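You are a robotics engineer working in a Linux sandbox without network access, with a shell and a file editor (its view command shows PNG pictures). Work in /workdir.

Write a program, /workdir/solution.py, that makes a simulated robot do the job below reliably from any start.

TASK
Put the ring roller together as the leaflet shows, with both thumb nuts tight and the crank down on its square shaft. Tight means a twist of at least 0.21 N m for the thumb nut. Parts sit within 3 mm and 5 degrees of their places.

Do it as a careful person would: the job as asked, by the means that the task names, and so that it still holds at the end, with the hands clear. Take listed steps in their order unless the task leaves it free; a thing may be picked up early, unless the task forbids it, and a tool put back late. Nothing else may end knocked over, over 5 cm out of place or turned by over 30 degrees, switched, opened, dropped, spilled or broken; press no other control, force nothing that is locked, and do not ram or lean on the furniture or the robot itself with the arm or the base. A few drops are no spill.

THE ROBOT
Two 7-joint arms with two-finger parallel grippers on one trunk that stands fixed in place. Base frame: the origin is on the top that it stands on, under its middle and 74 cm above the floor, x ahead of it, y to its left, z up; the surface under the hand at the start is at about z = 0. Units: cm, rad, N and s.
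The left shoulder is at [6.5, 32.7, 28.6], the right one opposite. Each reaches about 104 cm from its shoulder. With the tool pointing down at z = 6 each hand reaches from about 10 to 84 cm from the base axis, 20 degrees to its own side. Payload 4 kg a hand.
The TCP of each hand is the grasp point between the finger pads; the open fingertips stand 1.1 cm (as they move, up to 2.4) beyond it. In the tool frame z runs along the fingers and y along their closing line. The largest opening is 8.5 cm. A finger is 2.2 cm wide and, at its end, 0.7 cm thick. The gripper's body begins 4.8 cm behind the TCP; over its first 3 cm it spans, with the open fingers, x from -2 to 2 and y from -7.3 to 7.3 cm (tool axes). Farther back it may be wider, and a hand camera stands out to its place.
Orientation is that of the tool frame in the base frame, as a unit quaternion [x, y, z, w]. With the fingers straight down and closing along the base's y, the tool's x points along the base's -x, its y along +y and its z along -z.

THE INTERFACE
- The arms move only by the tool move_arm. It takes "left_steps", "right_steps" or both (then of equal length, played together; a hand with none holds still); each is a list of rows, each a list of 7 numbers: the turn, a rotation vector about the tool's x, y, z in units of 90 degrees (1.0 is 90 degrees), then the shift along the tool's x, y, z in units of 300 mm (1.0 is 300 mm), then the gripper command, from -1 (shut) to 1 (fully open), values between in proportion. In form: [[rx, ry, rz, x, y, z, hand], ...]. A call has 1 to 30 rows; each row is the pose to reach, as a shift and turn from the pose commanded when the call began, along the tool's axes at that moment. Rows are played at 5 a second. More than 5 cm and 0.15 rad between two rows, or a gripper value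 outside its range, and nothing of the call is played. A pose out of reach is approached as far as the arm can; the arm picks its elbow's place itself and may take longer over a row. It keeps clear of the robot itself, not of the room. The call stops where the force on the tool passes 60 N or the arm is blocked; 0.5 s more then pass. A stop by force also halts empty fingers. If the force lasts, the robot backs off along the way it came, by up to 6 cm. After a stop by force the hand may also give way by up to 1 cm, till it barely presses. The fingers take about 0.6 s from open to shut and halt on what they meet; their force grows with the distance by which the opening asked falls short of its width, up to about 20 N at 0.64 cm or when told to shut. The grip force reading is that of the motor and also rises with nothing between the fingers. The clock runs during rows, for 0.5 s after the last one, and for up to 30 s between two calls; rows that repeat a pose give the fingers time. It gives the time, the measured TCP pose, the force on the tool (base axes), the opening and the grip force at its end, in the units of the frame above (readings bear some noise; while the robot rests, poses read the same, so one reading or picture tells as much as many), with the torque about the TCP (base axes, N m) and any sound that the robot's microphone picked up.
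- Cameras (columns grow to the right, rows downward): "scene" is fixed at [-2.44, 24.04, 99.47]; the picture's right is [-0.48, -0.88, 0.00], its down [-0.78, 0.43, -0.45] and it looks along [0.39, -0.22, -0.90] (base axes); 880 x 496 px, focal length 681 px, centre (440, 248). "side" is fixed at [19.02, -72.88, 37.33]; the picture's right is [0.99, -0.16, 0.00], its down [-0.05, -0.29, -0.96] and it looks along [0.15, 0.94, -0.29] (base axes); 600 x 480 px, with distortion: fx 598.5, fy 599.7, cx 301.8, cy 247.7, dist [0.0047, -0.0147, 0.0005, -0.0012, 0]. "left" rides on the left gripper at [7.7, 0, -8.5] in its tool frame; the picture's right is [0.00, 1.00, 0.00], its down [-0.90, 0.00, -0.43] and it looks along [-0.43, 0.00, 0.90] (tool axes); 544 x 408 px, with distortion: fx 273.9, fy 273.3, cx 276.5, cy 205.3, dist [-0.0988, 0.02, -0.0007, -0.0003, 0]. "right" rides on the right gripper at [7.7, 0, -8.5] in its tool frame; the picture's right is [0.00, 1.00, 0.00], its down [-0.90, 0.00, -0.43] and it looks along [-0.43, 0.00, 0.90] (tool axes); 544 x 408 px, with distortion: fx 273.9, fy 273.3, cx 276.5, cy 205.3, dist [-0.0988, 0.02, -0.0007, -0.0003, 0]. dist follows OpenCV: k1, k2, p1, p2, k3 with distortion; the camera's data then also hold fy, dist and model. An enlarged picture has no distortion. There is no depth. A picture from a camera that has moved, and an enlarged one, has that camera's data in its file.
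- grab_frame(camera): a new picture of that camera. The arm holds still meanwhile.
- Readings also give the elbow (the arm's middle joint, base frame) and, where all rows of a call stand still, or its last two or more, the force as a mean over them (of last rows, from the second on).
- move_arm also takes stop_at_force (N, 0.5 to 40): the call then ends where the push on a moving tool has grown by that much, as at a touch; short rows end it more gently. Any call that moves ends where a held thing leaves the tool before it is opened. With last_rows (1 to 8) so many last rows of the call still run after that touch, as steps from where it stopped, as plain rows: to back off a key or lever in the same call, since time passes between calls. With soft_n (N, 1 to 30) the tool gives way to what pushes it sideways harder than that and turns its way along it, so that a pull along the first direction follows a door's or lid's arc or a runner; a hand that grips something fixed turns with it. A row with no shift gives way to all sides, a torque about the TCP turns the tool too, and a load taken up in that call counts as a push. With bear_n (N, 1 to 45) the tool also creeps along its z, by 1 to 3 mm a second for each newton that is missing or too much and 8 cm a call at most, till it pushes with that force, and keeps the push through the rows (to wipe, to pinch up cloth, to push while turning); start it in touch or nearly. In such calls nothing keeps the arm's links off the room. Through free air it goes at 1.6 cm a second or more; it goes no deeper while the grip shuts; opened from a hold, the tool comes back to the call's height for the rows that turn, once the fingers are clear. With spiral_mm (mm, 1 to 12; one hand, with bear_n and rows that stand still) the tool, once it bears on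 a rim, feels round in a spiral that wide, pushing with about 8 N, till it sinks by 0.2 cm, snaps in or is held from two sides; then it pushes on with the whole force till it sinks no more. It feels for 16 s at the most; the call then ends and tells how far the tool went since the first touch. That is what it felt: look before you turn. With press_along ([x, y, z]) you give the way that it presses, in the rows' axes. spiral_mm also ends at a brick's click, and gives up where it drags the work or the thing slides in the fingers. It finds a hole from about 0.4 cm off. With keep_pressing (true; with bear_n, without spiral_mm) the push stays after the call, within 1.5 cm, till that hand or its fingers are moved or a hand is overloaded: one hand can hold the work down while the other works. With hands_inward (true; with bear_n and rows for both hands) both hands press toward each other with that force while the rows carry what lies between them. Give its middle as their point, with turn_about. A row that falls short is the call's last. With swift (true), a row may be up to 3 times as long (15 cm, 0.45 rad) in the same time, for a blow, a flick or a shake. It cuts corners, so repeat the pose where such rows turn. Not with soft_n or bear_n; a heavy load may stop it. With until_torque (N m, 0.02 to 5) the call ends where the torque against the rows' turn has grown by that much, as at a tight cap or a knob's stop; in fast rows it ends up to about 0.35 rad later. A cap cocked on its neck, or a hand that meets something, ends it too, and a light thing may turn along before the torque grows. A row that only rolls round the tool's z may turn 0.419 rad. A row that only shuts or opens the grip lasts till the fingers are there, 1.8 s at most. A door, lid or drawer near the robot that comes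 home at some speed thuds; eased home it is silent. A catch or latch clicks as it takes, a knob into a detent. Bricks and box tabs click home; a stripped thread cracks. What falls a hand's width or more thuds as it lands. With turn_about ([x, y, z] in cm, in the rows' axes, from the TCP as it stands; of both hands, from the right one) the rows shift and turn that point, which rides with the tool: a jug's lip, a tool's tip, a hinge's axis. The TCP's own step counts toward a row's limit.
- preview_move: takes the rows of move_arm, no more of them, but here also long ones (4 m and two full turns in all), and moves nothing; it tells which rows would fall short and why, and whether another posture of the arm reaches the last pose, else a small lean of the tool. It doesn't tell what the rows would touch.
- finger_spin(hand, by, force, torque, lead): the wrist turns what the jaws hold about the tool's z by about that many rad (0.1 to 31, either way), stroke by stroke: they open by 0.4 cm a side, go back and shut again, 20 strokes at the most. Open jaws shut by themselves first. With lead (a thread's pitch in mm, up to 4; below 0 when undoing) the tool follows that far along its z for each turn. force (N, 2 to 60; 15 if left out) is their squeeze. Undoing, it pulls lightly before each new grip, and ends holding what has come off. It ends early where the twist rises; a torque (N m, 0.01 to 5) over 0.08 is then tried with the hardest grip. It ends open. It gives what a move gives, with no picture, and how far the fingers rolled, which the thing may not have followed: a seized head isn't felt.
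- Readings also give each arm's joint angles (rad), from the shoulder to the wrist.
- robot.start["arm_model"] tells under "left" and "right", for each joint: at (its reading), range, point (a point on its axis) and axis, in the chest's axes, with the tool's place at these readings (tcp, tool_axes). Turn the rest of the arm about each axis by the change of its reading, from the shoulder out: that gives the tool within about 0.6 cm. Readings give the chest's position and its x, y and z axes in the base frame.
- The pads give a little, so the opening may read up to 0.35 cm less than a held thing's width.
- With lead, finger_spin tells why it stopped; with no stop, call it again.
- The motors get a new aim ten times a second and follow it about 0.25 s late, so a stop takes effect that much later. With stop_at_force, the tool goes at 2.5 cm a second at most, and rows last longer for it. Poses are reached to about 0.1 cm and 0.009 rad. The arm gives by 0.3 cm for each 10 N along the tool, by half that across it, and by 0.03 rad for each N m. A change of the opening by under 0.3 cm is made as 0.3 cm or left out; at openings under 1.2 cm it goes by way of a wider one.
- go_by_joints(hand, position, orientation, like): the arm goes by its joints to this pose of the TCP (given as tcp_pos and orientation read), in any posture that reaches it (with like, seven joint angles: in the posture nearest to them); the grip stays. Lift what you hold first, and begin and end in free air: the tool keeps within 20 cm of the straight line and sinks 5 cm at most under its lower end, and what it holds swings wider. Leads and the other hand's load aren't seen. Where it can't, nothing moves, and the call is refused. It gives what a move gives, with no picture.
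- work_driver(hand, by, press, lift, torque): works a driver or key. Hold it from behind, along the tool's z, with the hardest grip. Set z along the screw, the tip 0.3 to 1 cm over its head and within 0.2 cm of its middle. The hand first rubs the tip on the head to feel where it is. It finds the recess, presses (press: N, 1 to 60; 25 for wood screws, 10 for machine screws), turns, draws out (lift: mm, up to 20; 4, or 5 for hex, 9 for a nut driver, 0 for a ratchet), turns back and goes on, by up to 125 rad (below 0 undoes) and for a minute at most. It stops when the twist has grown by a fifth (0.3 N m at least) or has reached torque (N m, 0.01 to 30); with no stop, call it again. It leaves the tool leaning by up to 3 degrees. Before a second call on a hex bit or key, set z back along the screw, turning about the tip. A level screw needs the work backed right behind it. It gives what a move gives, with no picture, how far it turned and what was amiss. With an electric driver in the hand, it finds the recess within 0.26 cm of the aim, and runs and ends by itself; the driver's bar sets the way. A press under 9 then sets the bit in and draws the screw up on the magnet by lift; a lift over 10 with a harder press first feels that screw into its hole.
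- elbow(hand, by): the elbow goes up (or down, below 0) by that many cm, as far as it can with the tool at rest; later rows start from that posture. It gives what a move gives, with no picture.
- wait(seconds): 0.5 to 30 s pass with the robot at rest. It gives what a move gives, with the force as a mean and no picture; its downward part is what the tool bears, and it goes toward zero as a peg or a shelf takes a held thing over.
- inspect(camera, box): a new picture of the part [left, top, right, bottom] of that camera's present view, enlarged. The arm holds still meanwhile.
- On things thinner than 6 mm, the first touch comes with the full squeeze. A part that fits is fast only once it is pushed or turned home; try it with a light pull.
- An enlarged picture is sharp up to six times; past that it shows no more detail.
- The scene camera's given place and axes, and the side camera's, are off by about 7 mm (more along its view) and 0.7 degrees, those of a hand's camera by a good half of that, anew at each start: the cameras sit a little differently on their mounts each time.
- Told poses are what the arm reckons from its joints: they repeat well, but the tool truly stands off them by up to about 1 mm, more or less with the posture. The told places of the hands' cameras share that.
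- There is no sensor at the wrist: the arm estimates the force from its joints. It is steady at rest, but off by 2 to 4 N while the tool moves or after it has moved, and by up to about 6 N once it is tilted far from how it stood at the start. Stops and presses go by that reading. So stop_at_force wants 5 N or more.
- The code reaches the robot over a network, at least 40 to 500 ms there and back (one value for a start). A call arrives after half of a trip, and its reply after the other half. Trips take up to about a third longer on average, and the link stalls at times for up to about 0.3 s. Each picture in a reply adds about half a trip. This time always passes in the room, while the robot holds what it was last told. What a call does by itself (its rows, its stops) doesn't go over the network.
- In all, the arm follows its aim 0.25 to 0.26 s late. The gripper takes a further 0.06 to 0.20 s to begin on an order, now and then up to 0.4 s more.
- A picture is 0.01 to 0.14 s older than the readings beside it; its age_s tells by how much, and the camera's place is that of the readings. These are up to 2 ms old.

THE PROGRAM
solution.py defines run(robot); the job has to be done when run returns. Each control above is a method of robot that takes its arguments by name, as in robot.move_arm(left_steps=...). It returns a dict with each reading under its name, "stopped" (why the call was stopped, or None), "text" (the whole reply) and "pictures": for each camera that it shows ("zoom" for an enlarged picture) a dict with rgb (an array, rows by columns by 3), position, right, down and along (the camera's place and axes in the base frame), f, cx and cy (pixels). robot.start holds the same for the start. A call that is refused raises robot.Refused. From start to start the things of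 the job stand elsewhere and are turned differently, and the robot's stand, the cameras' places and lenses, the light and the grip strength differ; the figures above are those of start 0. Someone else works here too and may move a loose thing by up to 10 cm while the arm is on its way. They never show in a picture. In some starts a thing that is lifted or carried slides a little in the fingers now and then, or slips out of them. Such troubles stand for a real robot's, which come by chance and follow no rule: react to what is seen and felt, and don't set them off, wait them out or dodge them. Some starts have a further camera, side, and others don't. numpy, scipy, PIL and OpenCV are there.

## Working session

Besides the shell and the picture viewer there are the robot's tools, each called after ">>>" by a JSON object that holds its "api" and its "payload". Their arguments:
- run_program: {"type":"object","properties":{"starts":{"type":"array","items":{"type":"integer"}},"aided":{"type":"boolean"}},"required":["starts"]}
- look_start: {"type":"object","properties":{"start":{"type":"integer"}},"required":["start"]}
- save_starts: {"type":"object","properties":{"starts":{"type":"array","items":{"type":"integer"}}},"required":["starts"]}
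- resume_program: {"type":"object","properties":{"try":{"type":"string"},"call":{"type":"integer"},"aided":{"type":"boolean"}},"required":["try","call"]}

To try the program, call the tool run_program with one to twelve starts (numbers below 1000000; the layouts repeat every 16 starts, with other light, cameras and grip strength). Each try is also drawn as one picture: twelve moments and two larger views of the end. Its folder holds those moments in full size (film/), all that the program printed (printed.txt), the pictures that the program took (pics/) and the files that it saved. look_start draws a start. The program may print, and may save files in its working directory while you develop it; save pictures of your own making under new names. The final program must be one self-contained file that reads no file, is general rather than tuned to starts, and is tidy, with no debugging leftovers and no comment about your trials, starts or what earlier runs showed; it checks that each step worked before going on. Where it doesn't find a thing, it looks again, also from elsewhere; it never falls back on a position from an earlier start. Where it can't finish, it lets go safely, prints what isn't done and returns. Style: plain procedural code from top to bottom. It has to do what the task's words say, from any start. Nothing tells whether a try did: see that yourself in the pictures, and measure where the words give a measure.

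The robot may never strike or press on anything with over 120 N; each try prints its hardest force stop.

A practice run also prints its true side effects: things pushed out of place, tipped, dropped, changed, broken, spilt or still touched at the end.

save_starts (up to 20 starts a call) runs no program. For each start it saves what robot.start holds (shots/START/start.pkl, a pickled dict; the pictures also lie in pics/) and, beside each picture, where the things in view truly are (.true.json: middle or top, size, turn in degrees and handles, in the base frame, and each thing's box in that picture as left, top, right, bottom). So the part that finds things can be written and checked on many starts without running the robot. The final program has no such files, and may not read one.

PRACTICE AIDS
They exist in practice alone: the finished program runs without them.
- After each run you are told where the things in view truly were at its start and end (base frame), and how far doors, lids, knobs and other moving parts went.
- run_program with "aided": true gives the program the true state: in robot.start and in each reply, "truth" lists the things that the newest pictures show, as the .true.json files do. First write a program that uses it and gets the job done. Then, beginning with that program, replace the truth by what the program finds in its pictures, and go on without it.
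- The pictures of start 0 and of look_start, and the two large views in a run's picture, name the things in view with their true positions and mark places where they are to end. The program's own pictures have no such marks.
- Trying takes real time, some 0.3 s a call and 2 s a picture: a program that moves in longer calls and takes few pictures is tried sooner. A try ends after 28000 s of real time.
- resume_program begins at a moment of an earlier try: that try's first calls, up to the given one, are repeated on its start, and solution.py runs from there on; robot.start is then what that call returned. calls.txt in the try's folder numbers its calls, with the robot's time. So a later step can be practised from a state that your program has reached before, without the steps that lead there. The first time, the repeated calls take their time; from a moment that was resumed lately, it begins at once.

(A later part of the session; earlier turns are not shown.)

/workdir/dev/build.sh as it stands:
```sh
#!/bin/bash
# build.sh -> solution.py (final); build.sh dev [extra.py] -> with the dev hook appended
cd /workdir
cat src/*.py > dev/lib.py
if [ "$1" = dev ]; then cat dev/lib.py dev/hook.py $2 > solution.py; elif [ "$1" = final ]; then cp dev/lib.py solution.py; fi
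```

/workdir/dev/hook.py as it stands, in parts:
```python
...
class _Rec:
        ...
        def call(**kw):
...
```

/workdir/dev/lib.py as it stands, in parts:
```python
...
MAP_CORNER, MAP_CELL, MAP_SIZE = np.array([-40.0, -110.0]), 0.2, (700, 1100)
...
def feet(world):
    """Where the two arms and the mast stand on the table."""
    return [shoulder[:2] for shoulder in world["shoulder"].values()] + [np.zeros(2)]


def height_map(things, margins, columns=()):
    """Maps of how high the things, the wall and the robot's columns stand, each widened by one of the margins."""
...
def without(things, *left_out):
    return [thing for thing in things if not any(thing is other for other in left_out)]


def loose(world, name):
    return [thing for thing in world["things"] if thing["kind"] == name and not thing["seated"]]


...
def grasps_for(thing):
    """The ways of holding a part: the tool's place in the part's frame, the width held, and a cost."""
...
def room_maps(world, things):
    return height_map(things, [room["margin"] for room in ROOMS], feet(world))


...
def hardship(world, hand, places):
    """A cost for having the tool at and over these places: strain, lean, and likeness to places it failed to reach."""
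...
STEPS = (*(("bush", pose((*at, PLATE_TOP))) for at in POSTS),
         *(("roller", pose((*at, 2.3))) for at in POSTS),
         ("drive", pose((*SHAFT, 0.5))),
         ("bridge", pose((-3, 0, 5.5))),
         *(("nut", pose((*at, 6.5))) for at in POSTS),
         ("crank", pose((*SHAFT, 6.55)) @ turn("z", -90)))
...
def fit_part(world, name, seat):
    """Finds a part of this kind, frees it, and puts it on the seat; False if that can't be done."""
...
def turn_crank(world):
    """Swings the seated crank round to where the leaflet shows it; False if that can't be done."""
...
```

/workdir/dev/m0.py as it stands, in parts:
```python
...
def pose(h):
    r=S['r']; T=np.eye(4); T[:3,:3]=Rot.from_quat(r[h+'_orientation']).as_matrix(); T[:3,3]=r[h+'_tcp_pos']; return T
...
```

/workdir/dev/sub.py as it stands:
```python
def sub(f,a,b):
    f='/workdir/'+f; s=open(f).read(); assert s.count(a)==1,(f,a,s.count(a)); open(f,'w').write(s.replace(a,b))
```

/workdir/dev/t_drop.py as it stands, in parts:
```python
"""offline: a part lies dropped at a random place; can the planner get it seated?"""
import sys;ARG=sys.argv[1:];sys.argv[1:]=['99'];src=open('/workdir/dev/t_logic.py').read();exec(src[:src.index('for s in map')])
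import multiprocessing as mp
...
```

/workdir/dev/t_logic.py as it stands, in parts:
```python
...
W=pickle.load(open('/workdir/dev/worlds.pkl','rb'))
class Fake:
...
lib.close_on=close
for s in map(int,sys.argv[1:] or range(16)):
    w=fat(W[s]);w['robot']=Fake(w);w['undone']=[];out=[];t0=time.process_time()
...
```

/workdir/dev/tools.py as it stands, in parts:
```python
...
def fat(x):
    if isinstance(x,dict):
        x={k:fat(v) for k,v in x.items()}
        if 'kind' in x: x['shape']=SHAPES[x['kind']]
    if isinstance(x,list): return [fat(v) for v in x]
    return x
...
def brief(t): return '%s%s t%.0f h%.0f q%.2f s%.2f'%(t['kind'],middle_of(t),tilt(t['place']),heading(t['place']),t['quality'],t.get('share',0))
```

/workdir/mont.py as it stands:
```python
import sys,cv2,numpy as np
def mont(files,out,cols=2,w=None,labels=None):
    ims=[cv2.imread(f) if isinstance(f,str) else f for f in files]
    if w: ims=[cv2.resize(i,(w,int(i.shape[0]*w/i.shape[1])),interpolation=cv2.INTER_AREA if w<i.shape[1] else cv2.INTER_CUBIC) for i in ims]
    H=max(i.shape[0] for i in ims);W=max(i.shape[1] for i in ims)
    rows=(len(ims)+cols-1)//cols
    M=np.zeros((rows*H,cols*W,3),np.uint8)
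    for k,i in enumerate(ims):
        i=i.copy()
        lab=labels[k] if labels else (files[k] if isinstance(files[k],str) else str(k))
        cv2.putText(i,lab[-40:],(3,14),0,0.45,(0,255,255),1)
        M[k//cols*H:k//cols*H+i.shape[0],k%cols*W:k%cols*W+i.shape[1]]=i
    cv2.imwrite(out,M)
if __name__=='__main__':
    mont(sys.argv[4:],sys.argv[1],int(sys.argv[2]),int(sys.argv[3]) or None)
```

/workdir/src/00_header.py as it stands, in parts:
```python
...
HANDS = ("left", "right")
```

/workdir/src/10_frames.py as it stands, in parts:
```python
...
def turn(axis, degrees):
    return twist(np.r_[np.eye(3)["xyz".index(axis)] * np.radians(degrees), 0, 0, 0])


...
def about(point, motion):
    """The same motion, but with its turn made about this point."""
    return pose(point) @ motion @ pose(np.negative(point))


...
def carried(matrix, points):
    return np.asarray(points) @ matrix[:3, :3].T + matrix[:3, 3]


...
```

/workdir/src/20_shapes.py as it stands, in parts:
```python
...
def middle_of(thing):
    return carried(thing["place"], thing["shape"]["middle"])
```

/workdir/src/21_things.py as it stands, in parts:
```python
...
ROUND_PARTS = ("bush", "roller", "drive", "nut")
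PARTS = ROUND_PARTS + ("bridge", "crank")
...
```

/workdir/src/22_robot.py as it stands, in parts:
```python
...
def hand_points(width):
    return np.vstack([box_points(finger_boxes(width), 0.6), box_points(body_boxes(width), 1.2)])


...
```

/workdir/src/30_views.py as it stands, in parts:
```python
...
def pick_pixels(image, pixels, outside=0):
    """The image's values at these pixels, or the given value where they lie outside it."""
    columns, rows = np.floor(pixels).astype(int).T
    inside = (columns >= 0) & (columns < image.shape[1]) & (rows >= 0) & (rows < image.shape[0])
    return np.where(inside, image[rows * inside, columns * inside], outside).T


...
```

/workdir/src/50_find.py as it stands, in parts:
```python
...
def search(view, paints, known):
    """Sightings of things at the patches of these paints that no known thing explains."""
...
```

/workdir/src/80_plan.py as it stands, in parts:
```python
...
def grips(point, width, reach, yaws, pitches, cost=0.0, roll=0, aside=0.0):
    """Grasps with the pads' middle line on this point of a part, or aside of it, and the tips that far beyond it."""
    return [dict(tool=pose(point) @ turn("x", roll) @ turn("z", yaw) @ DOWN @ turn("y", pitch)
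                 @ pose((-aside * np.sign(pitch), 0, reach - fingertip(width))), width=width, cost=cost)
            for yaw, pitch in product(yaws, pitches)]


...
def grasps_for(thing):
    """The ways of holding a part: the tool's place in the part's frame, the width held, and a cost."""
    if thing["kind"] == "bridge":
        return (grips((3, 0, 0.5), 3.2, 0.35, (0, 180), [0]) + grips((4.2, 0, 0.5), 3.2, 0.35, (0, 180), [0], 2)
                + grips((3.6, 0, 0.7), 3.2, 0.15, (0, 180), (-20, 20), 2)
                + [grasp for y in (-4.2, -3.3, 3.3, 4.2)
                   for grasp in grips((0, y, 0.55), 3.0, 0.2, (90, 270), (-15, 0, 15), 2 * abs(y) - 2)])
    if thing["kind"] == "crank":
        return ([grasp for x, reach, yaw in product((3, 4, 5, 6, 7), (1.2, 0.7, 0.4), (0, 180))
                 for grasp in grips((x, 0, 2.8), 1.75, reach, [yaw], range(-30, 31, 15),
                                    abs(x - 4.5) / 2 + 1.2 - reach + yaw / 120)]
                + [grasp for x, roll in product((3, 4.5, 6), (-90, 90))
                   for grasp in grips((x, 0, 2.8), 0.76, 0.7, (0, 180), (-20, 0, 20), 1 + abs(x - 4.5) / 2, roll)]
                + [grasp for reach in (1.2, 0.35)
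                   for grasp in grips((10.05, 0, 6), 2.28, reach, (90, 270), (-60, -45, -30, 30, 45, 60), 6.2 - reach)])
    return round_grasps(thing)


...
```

```bash
cd /workdir/dev; sed -n 30,80p tools.py; cat > pics.py <<'EOF'
"""pics.py RUN out cols width call.. : montage of the pictures recorded at these calls (numbers as in log.txt)"""
import sys,pickle,cv2,re
sys.path.insert(0,'/workdir')
from mont import mont
run,out,cols,w=sys.argv[1:5];want=list(map(int,sys.argv[5:]))
n=int(re.search(r'#(\d+) ',open('/workdir/runs/%s/log.txt'%run).read()).group(1))-2
f=open('/workdir/runs/%s/rec.pkl'%run,'rb');ims=[];lab=[]
while 1:
    try: name,kw,r=pickle.load(f)
    except EOFError: break
    if 'refused' in r: continue
    n+=1
    if n in want:
        for c,p in r.get('pictures',{}).items():
            if name=='inspect' and c!='zoom': continue
            ims.append(cv2.imdecode(p['rgb'],1)[:,:,::-1].copy());lab.append('%d %s'%(n,kw.get('camera',c)))
mont(ims,out,int(cols),int(w),lab);print(lab)
EOF
cd ..; sed -n '/STEP 8/,$p' runs/020_start70/log.txt | cut -c1-200 | grep -v survey
```

```text
    im=cv2.resize((255*(rgb[:,:,::-1]/255)**.8).astype(np.uint8),None,fx=zoom,fy=zoom,interpolation=cv2.INTER_CUBIC)
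    im[cv2.resize(view['covered'],None,fx=zoom,fy=zoom,interpolation=cv2.INTER_NEAREST)>0,2]//=2
    for t in things:
        m=visible_marks(view,t['shape'],t['place'],[o for o in things if o is not t])
        for q in m['pixels']*zoom-.5: cv2.circle(im,(int(q[0]*8),int(q[1]*8)),5,(255,255,0),-1,cv2.LINE_AA,3)
        if text and len(m['pixels']): cv2.putText(im,f"{t['kind']} {t.get('quality',0):.2f}",tuple((m['pixels'].mean(0)*zoom).astype(int).tolist()),0,.45,(0,0,255),1)
    return im
def bare_world(start):
    return dict(robot=types.SimpleNamespace(start=start),reading=start,shoulder=dict(left=np.array([6,33,28.57]),right=np.array([6,-33,28.57])),
       mount_error={c:np.eye(4) for c in start['pictures']},table_colour={})
def records(d):
    f=open(f'/workdir/runs/{d}/rec.pkl','rb');out=[]
    while True:
        try: n,k,r=pickle.load(f)
        except EOFError: break
        if 'refused' in r: continue
        out.append((n,k,r))
    return out
def unpack(r):
    r=dict(r)
    if 'pictures' in r: r['pictures']={c:dict(p,rgb=cv2.imdecode(p['rgb'],1)) for c,p in r['pictures'].items()}
    return r
def fat(x):
    if isinstance(x,dict):
        x={k:fat(v) for k,v in x.items()}
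        if 'kind' in x: x['shape']=SHAPES[x['kind']]
    if isinstance(x,list): return [fat(v) for v in x]
    return x
def world_of(d,name='world.pkl'): return fat(pickle.load(open(f'/workdir/runs/{d}/{name}','rb')))
def view_at(w,recs,n):
    w['reading']=next(r for _,_,r in recs[n::-1] if 'left_tcp_pos' in r)
    p=unpack(recs[n][2])['pictures']['zoom']
    return make_view(w,recs[n][1]['camera'],p),p['rgb']
def brief(t): return '%s%s t%.0f h%.0f q%.2f s%.2f'%(t['kind'],middle_of(t),tilt(t['place']),heading(t['place']),t['quality'],t.get('share',0))
[ 419.9] === STEP 8 crank after call 251
[ 419.9]   <offset> cpu 0.0 (array([24.87,  1.08, 93.37]), array([  9.61, -22.93]), 'h 153.7')
[ 423.0] #252 move_arm left 9  p [35.4, 6.78, 21.15] w 8.46 F [0.6, -0.7, -0.3] Mz 0.01 q [-0.1  0.7 -1.4  1.8  0.8  1.3  0.9]  
[ 423.0] #253 inspect {'camera': 'left', 'box': [228, 129, 331, 207]}
[ 423.0]   <read_square> cpu 0.3 -0.20453846693811803
[ 423.0]   <best_plan> cpu 0.1 crank right c27.2 open1.7 w0.8 g[6.59 1.61 2.8 ] tilt 20/20 goal[ 16.1  -20.9    1.45] t91 h90
[ 423.0]   <best_plan> cpu 0.1 crank right c27.2 open1.7 w0.8 g[6.59 1.61 2.8 ] tilt 20/20 goal[ 16.1  -20.9    1.45] t91 h90
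[ 430.0] #254 move_arm left 22  p [25.14, 58.85, 30.74] w 8.46 F [1.3, -0.4, -0.7] Mz -0.07 q [-2.   0.2 -1.2  1.8  0.2  1.3  0.1]  
[ 431.4] #255 move_arm left 4  p [20.09, 64.02, 32.41] w 8.46 F [0.0, -0.7, -1.4] Mz -0.09 q [-2.1  0.2 -1.1  1.7  0.2  1.4 -0.2]  
[ 437.2] #256 move_arm right 22  p [35.76, -23.67, 15.03] w 1.64 F [0.6, 0.7, 0.5] Mz -0.05 q [-0.2  0.7 -1.3  2.1  1.   1.3  0.2]  
[ 439.4] #257 move_arm right 8  p [37.52, -10.09, 9.52] w 1.64 F [-0.4, -0.4, 0.6] Mz 0.17 q [ 0.2  0.9 -1.2  2.1  1.3  1.3  0.7]  
[ 439.4] #258 inspect {'camera': 'right', 'box': [92, 59, 486, 355]}
[ 439.4]   <settle> notice crank[ 41.42 -11.41   1.37] t91 h153 q0.68 s0.91
[ 439.4]   <settle> explain roller[ 59.14 -60.88   1.88] t9 h-0 q0.46 s0.33
[ 439.4]   <search> cpu 1.1 []
[ 439.4]   <best_plan> cpu 0.1 crank left c23.9 open1.7 w0.8 g[4.5  1.72 2.8 ] tilt 1/1 goal[ 16.1  -20.9    1.45] t91 h90
[ 447.1] #259 move_arm right 22  p [27.41, -57.34, 25.63] w 1.64 F [-0.3, 1.7, 0.2] Mz 0.01 q [-1.7  0.3 -1.2  1.9  0.5  1.2  0.2]  
[ 449.4] #260 move_arm right 8  p [20.07, -64.01, 32.53] w 1.64 F [-0.2, 1.1, 2.5] Mz 0.03 q [-2.   0.2 -1.1  1.7  0.2  1.4 -0.2]  
[ 454.5] #261 move_arm left 21  p [41.53, -12.29, 10.01] w 1.64 F [0.1, 0.2, 0.4] Mz -0.12 q [ 0.5  1.  -0.9  1.3  0.8  1.2 -1. ]  
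[ 454.5] #262 inspect {'camera': 'left', 'box': [61, 55, 477, 367]}
[ 454.5]   <settle> notice crank[ 41.34 -11.5    1.37] t91 h153 q0.79 s0.90
[ 454.5]   <settle> explain roller[52.95 -5.96  2.49] t90 h7 q0.47 s0.58
[ 454.5]   <settle> explain roller[53.5 -4.7  2.5] t90 h-91 q0.47 s0.39
[ 454.5]   <settle> explain roller[ 19.76 -18.14   2.91] t83 h66 q0.45 s0.36
[ 454.5]   <search> cpu 2.2 []
[ 454.5]   <best_plan> cpu 0.1 None
[ 454.5]   <pick> cpu 6.7 False
[ 454.5]   <set_aside> cpu 7.5 True
[ 454.5]   <offset> cpu 0.0 (array([24.89,  0.94, 91.  ]), array([  9.4 , -23.05]), 'h 153.6')
[ 460.2] #263 move_arm left 6  p [33.56, 5.83, 21.16] w 8.5 F [-1.1, -0.3, -0.2] Mz -0.19 q [ 0.   0.5 -1.1  1.8  0.5  1.1 -1.3]  
[ 460.2] #264 inspect {'camera': 'left', 'box': [228, 130, 331, 208]}
[ 460.2]   <read_square> cpu 0.3 -0.6287843967849448
[ 460.2]   <best_plan> cpu 0.1 None
[ 460.2]   <set_aside> cpu 0.8 False
[ 460.2]   <set_down> cpu 0.0 None
[ 465.1] #265 move_arm left 15  p [20.01, 63.99, 32.79] w 8.5 F [1.1, -0.2, -0.9] Mz -0.08 q [-1.9  0.2 -0.9  1.7  0.1  1.4 -0.1]  
```

```bash
cd /workdir; python dev/pics.py 020_start70 v/m.png 2 800 258 262; cd dev; cat > t_w3.py <<'EOF'
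from tools import *
r=sys.argv[1]
w=fat(pickle.load(open('/workdir/runs/%s'%r,'rb')) if 'world' in r else pickle.load(open('/workdir/runs/%s'%r,'rb'))[1]);t=loose(w,'crank')[0];print(r,t['place'].round(2),w['plate'][:3,3])
print([ brief(x) for x in w['things'] if norm(middle_of(x)-middle_of(t))<26 and x['kind'] not in ROUND_PARTS])
maps=room_maps(w,without(w['things'],t))
for g in grasps_for(t):
    T=t['place']@g['tool']
    if T[2,2]<-.3:
        H=hand_points(g['width']+.9);P=carried(T,H);d=pick_pixels(maps[2],(P[:,:2]-MAP_CORNER)/MAP_CELL)-P[:,2];k=d.argmax()
        print(g['tool'][:3,3].round(1),g['width'],round(T[2,2],2),'sunk',d[k].round(2),P[k],H[k],[hardship(w,h,T[None])[0].round(1).item() for h in HANDS])
EOF
python t_w3.py 020_start70/world.pkl
```

```text
['258 right', '262 left']
020_start70/world.pkl [[ -0.89   0.01   0.45  43.96]
 [  0.45   0.02   0.89 -17.18]
 [ -0.     1.    -0.02   1.44]
 [  0.     0.     0.     1.  ]] [31.28  5.91  0.  ]
['plate[31.28  5.91  3.73] t0 h-0 q0.86 s1.00', 'crank[ 41.34 -11.5    1.37] t91 h153 q0.79 s0.90', 'crank_rest[ 37.1  -21.27   1.79] t0 h-100 q0.64 s1.00', 'roller_rest[ 27.52 -29.15   1.09] t0 h0 q0.81 s1.00', 'bridge[31.63  5.91  6.  ] t0 h-0 q0.88 s0.92']
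[2.4 1.6 2.8] 0.76 -0.94 sunk 0.25 [ 41.17 -14.37   0.94] [-0.55  1.53  2.42] [2.6, 1.0]
[3.  1.7 2.8] 0.76 -1.0 sunk 0.49 [ 40.86 -14.22   0.71] [-1.1   1.53  2.42] [0.1, 0.1]
[3.6 1.6 2.8] 0.76 -0.94 sunk 0.82 [ 41.14 -14.36   0.38] [-1.1   1.53  2.42] [2.0, 2.2]
[3.6 1.6 2.8] 0.76 -0.94 sunk 0.82 [ 41.14 -14.36   0.38] [ 1.1  -1.53  2.42] [2.4, 1.9]
[3.  1.7 2.8] 0.76 -1.0 sunk 0.49 [ 40.86 -14.22   0.71] [ 1.1  -1.53  2.42] [1.8, 0.4]
[2.4 1.6 2.8] 0.76 -0.94 sunk 0.25 [ 41.17 -14.37   0.94] [ 0.55 -1.53  2.42] [inf, 2.3]
[3.9 1.6 2.8] 0.76 -0.94 sunk 0.63 [ 40.75 -14.17   0.57] [0.55 1.53 2.42] [1.5, 1.0]
[4.5 1.7 2.8] 0.76 -1.0 sunk 0.49 [ 40.51 -14.04   0.71] [0.   1.53 2.42] [0.1, 0.1]
[5.1 1.6 2.8] 0.76 -0.94 sunk 0.44 [ 40.72 -14.15   0.76] [0.   1.53 2.42] [2.2, 2.2]
[5.1 1.6 2.8] 0.76 -0.94 sunk 0.44 [ 40.72 -14.15   0.76] [ 0.   -1.53  2.42] [2.5, 1.8]
[4.5 1.7 2.8] 0.76 -1.0 sunk 0.49 [ 40.51 -14.04   0.71] [ 0.   -1.53  2.42] [1.8, 0.4]
[3.9 1.6 2.8] 0.76 -0.94 sunk 0.63 [ 40.75 -14.17   0.57] [-0.55 -1.53  2.42] [inf, 2.3]
[5.4 1.6 2.8] 0.76 -0.94 sunk 0.15 [ 39.75 -13.8    1.05] [0.8  1.66 1.82] [1.1, 1.0]
[6.  1.7 2.8] 0.76 -1.0 sunk 0.49 [ 40.15 -13.86   0.71] [1.1  1.53 2.42] [0.1, 0.1]
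[6.6 1.6 2.8] 0.76 -0.94 sunk -0.03 [ 38.73 -13.75   1.23] [-0.27  2.08  1.82] [2.3, 2.2]
[6.6 1.6 2.8] 0.76 -0.94 sunk -0.03 [ 38.73 -13.75   1.23] [ 0.27 -2.08  1.82] [2.5, 1.8]
[6.  1.7 2.8] 0.76 -1.0 sunk 0.49 [ 40.15 -13.86   0.71] [-1.1  -1.53  2.42] [1.7, 0.3]
[5.4 1.6 2.8] 0.76 -0.94 sunk 0.15 [ 39.75 -13.8    1.05] [-0.8  -1.66  1.82] [inf, 2.2]
[10.   0.6  7. ] 2.28 -0.48 sunk 2.75 [42.05  4.91 -2.75] [ 9.8 -1.6 -8.1] [5.1, inf]
[10.   0.8  6.8] 2.28 -0.69 sunk 1.17 [36.12 -5.31  0.83] [ 1.1  -2.29  0.75] [2.6, 3.2]
[10.   1.   6.6] 2.28 -0.86 sunk 0.87 [36.16 -5.23  1.13] [ 1.1  -2.29  0.75] [1.8, 1.5]
[10.   1.   6.6] 2.28 -0.86 sunk 0.87 [36.16 -5.23  1.13] [-1.1   2.29  0.75] [2.3, inf]
[10.   0.8  6.8] 2.28 -0.69 sunk 1.17 [36.12 -5.31  0.83] [-1.1   2.29  0.75] [4.0, inf]
[10.   0.6  7. ] 2.28 -0.48 sunk 2.23 [36.21  4.04  4.27] [-2.    6.41 -8.53] [inf, inf]
[10.   1.   7.8] 2.28 -0.48 sunk 2.34 [42.39  5.58 -2.34] [ 9.8 -1.6 -8.1] [5.1, inf]
[10.   1.4  7.4] 2.28 -0.69 sunk 1.05 [35.5  -5.33  0.95] [ 0.8  -2.84  1.73] [2.6, 3.5]
[10.   1.8  7. ] 2.28 -0.86 sunk 1.05 [36.12 -5.33  0.95] [ 1.1  -2.29  1.8 ] [1.8, 1.5]
[10.   1.8  7. ] 2.28 -0.86 sunk 1.05 [36.12 -5.33  0.95] [-1.1   2.29  1.8 ] [2.3, inf]
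[10.   1.4  7.4] 2.28 -0.69 sunk 1.05 [35.5  -5.33  0.95] [-0.8   2.84  1.73] [4.0, inf]
[10.   1.   7.8] 2.28 -0.48 sunk 1.82 [36.55  4.71  4.68] [-2.    6.41 -8.53] [inf, inf]
```

View /workdir/v/m.png

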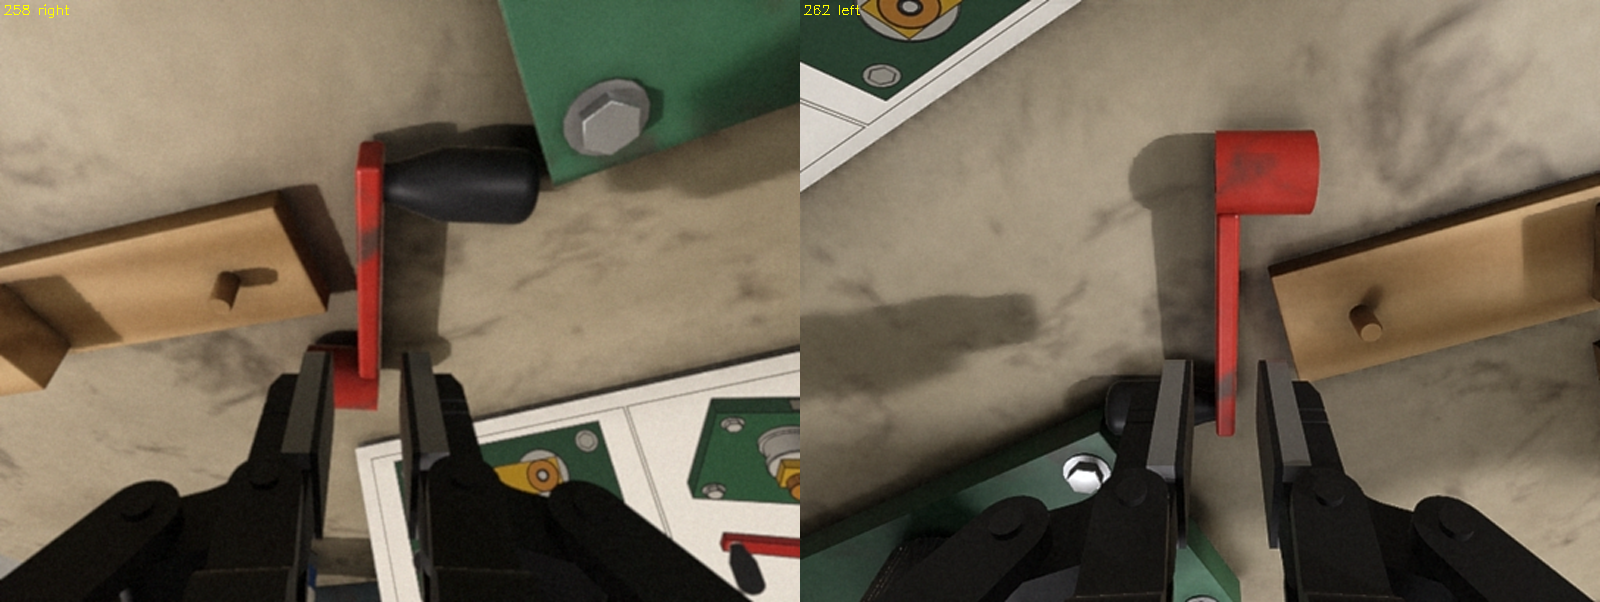

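```bash
cd /workdir; python - <<'EOF'
import sys;sys.path.insert(0,'dev')
from sub import sub
sub('src/80_plan.py','''                + [grasp for x, roll in product((3, 4.5, 6), (-90, 90))
                   for grasp in grips((x, 0, 2.8), 0.76, 0.7, (0, 180), (-20, 0, 20), 1 + abs(x - 4.5) / 2, roll)]
''','''                + [grasp for x, reach, roll in product((3, 4.5, 6, 7.3), (0.7, -0.05), (-90, 90))
                   for grasp in grips((x, 0, 2.8), 0.76, reach, (0, 180), (-20, 0, 20),
                                      abs(x - 4.5) / 2 + 2 - 1.5 * reach, roll)]
''')
EOF
dev/build.sh lib; cd dev; cat > t_noise.py <<'EOF'
"""offline: layouts with measuring noise and one part moved by up to 10 cm; can the planner finish?"""
import sys;ARG=sys.argv[1:];sys.argv[1:]=['99'];src=open('/workdir/dev/t_logic.py').read();exec(src[:src.index('for s in map')])
import multiprocessing as mp
def one(seed):
    global out
    rng=np.random.default_rng(seed);s=seed%16;w=fat(W[s]);w['robot']=Fake(w);w['undone']=[];out=[];note=''
    for t in w['things']:
        if t['kind']!='plate':
            m=middle_of(t);t['place']=about(m,pose((*rng.normal(size=2)*.15,0))@turn('z',rng.normal()*1.))@t['place'];t['quality']=rng.random()*.2+.7
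    if seed//16%2:
        t=rng.choice([t for t in w['things'] if t['kind'] in PARTS and carried(t['place'],t['shape']['corners'])[:,2].min()<.4]);H,=height_map(without(w['things'],t),[.5],feet(w))
        for _ in range(99):
            a=rng.random()*7;pl=pose((*(rng.uniform(3,10)*np.array([np.cos(a),np.sin(a)])),0))@about(middle_of(t),turn('z',rng.normal()*20))@t['place']
            if pick_pixels(H,(carried(pl,t['shape']['marks'][:,:3])[:,:2]-MAP_CORNER)/MAP_CELL).max()==0 and 2<pl[0,3]<55: t['place']=pl;note='moved %s to %s'%(t['kind'],middle_of(t).round());break
    ok=True
    for name,seat in STEPS:
        if not lib.fit_part(w,name,seat): out.append('FAILED '+name);ok=False;break
    else: ok=lib.turn_crank(w)
    return ok,'%d L%d %s: %s %s'%(seed,s,note,' | '.join(out[-4:]),w['robot'].bad[:1]),len(out)
if __name__=='__main__':
    res=mp.Pool(2).map(one,range(int(ARG[0]),int(ARG[1])),1)
    for ok,l,n in res:
        if not ok or n>14 or 'LIMIT' in l: print('OK ' if ok else 'BAD',n,l)
    print(sum(r[0] for r in res),len(res))
EOF
time timeout 570 python t_noise.py 0 112 | cut -c1-300
```

```text
112 112
real	6m29.103s
user	12m33.978s
sys	0m11.733s
```

```bash
cd /workdir; head -2 runs/020_start70/calls.txt; tail -1 runs/020_start70/calls.txt; echo '{"quick":1,"resume":"020_start70/w_251.pkl"}' > dev/cfg.json; dev/build.sh dev
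```

```text
1 5.1 s move_arm
2 7.7 s move_arm
265 465.1 s move_arm
```

>>> {"api": "resume_program", "payload": {"try": "020_start70", "call": 251, "aided": true}}

```text
start 70: the program ran to its end; ended at 509 s after 44 calls; force stops 0; side effects: none; picture: runs/021_start70/film.png
truly, at the start (base frame, cm): bronze bush middle [43.6, 0.6, 1.8], turned 133.0 degrees; grooved roller middle [5.5, 21.5, 1.5], turned -38.0 degrees; bronze bush middle [17.8, 15.0, 1.8], turned 77.0 degrees; grooved roller middle [26.2, 27.9, 1.5], turned -32.0 degrees; knurled drive roller middle [18.0, -29.3, 4.5], turned -58.0 degrees; bridge plate middle [14.6, -13.6, 0.5], turned 128.0 degrees; crank middle [41.4, -11.3, 1.3], turned 153.0 degrees; thumb nut middle [32.7, 35.7, 0.8], turned -78.0 degrees; thumb nut middle [23.8, 36.4, 0.8], turned -135.0 degrees; crank rest middle [37.1, -21.1, 1.8], turned -100.0 degrees; leaflet middle [60.9, 2.4, 13.3], turned -88.0 degrees; roller rest middle [27.5, -29.0, 1.1], turned -90.0 degrees; grease tin middle [67.0, -36.0, 4.3], turned -102.0 degrees
truly, at the end (base frame, cm): bronze bush middle [28.2, 1.5, 3.8], turned 146.0 degrees; grooved roller middle [28.2, 10.5, 3.8], turned -75.0 degrees; bronze bush middle [28.2, 10.5, 3.8], turned 59.0 degrees; grooved roller middle [28.2, 1.6, 3.8], turned -33.0 degrees; knurled drive roller middle [34.6, 5.9, 5.0], turned -90.0 degrees; bridge plate middle [31.6, 5.9, 6.0], turned -91.0 degrees; crank middle [34.6, 0.6, 10.2], turned -90.0 degrees; thumb nut middle [28.2, 1.5, 8.1], turned 170.0 degrees; thumb nut middle [28.2, 10.5, 8.1], turned 142.0 degrees
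step 8 crank call 251 clock None
The ring roller is put together.
clock 508.7 real 198
```

```bash
cd /workdir; echo '{}' > dev/cfg.json; dev/build.sh dev; awk 'length>120{print FILENAME": "FNR}' src/*.py
```

```text
(no output)
```

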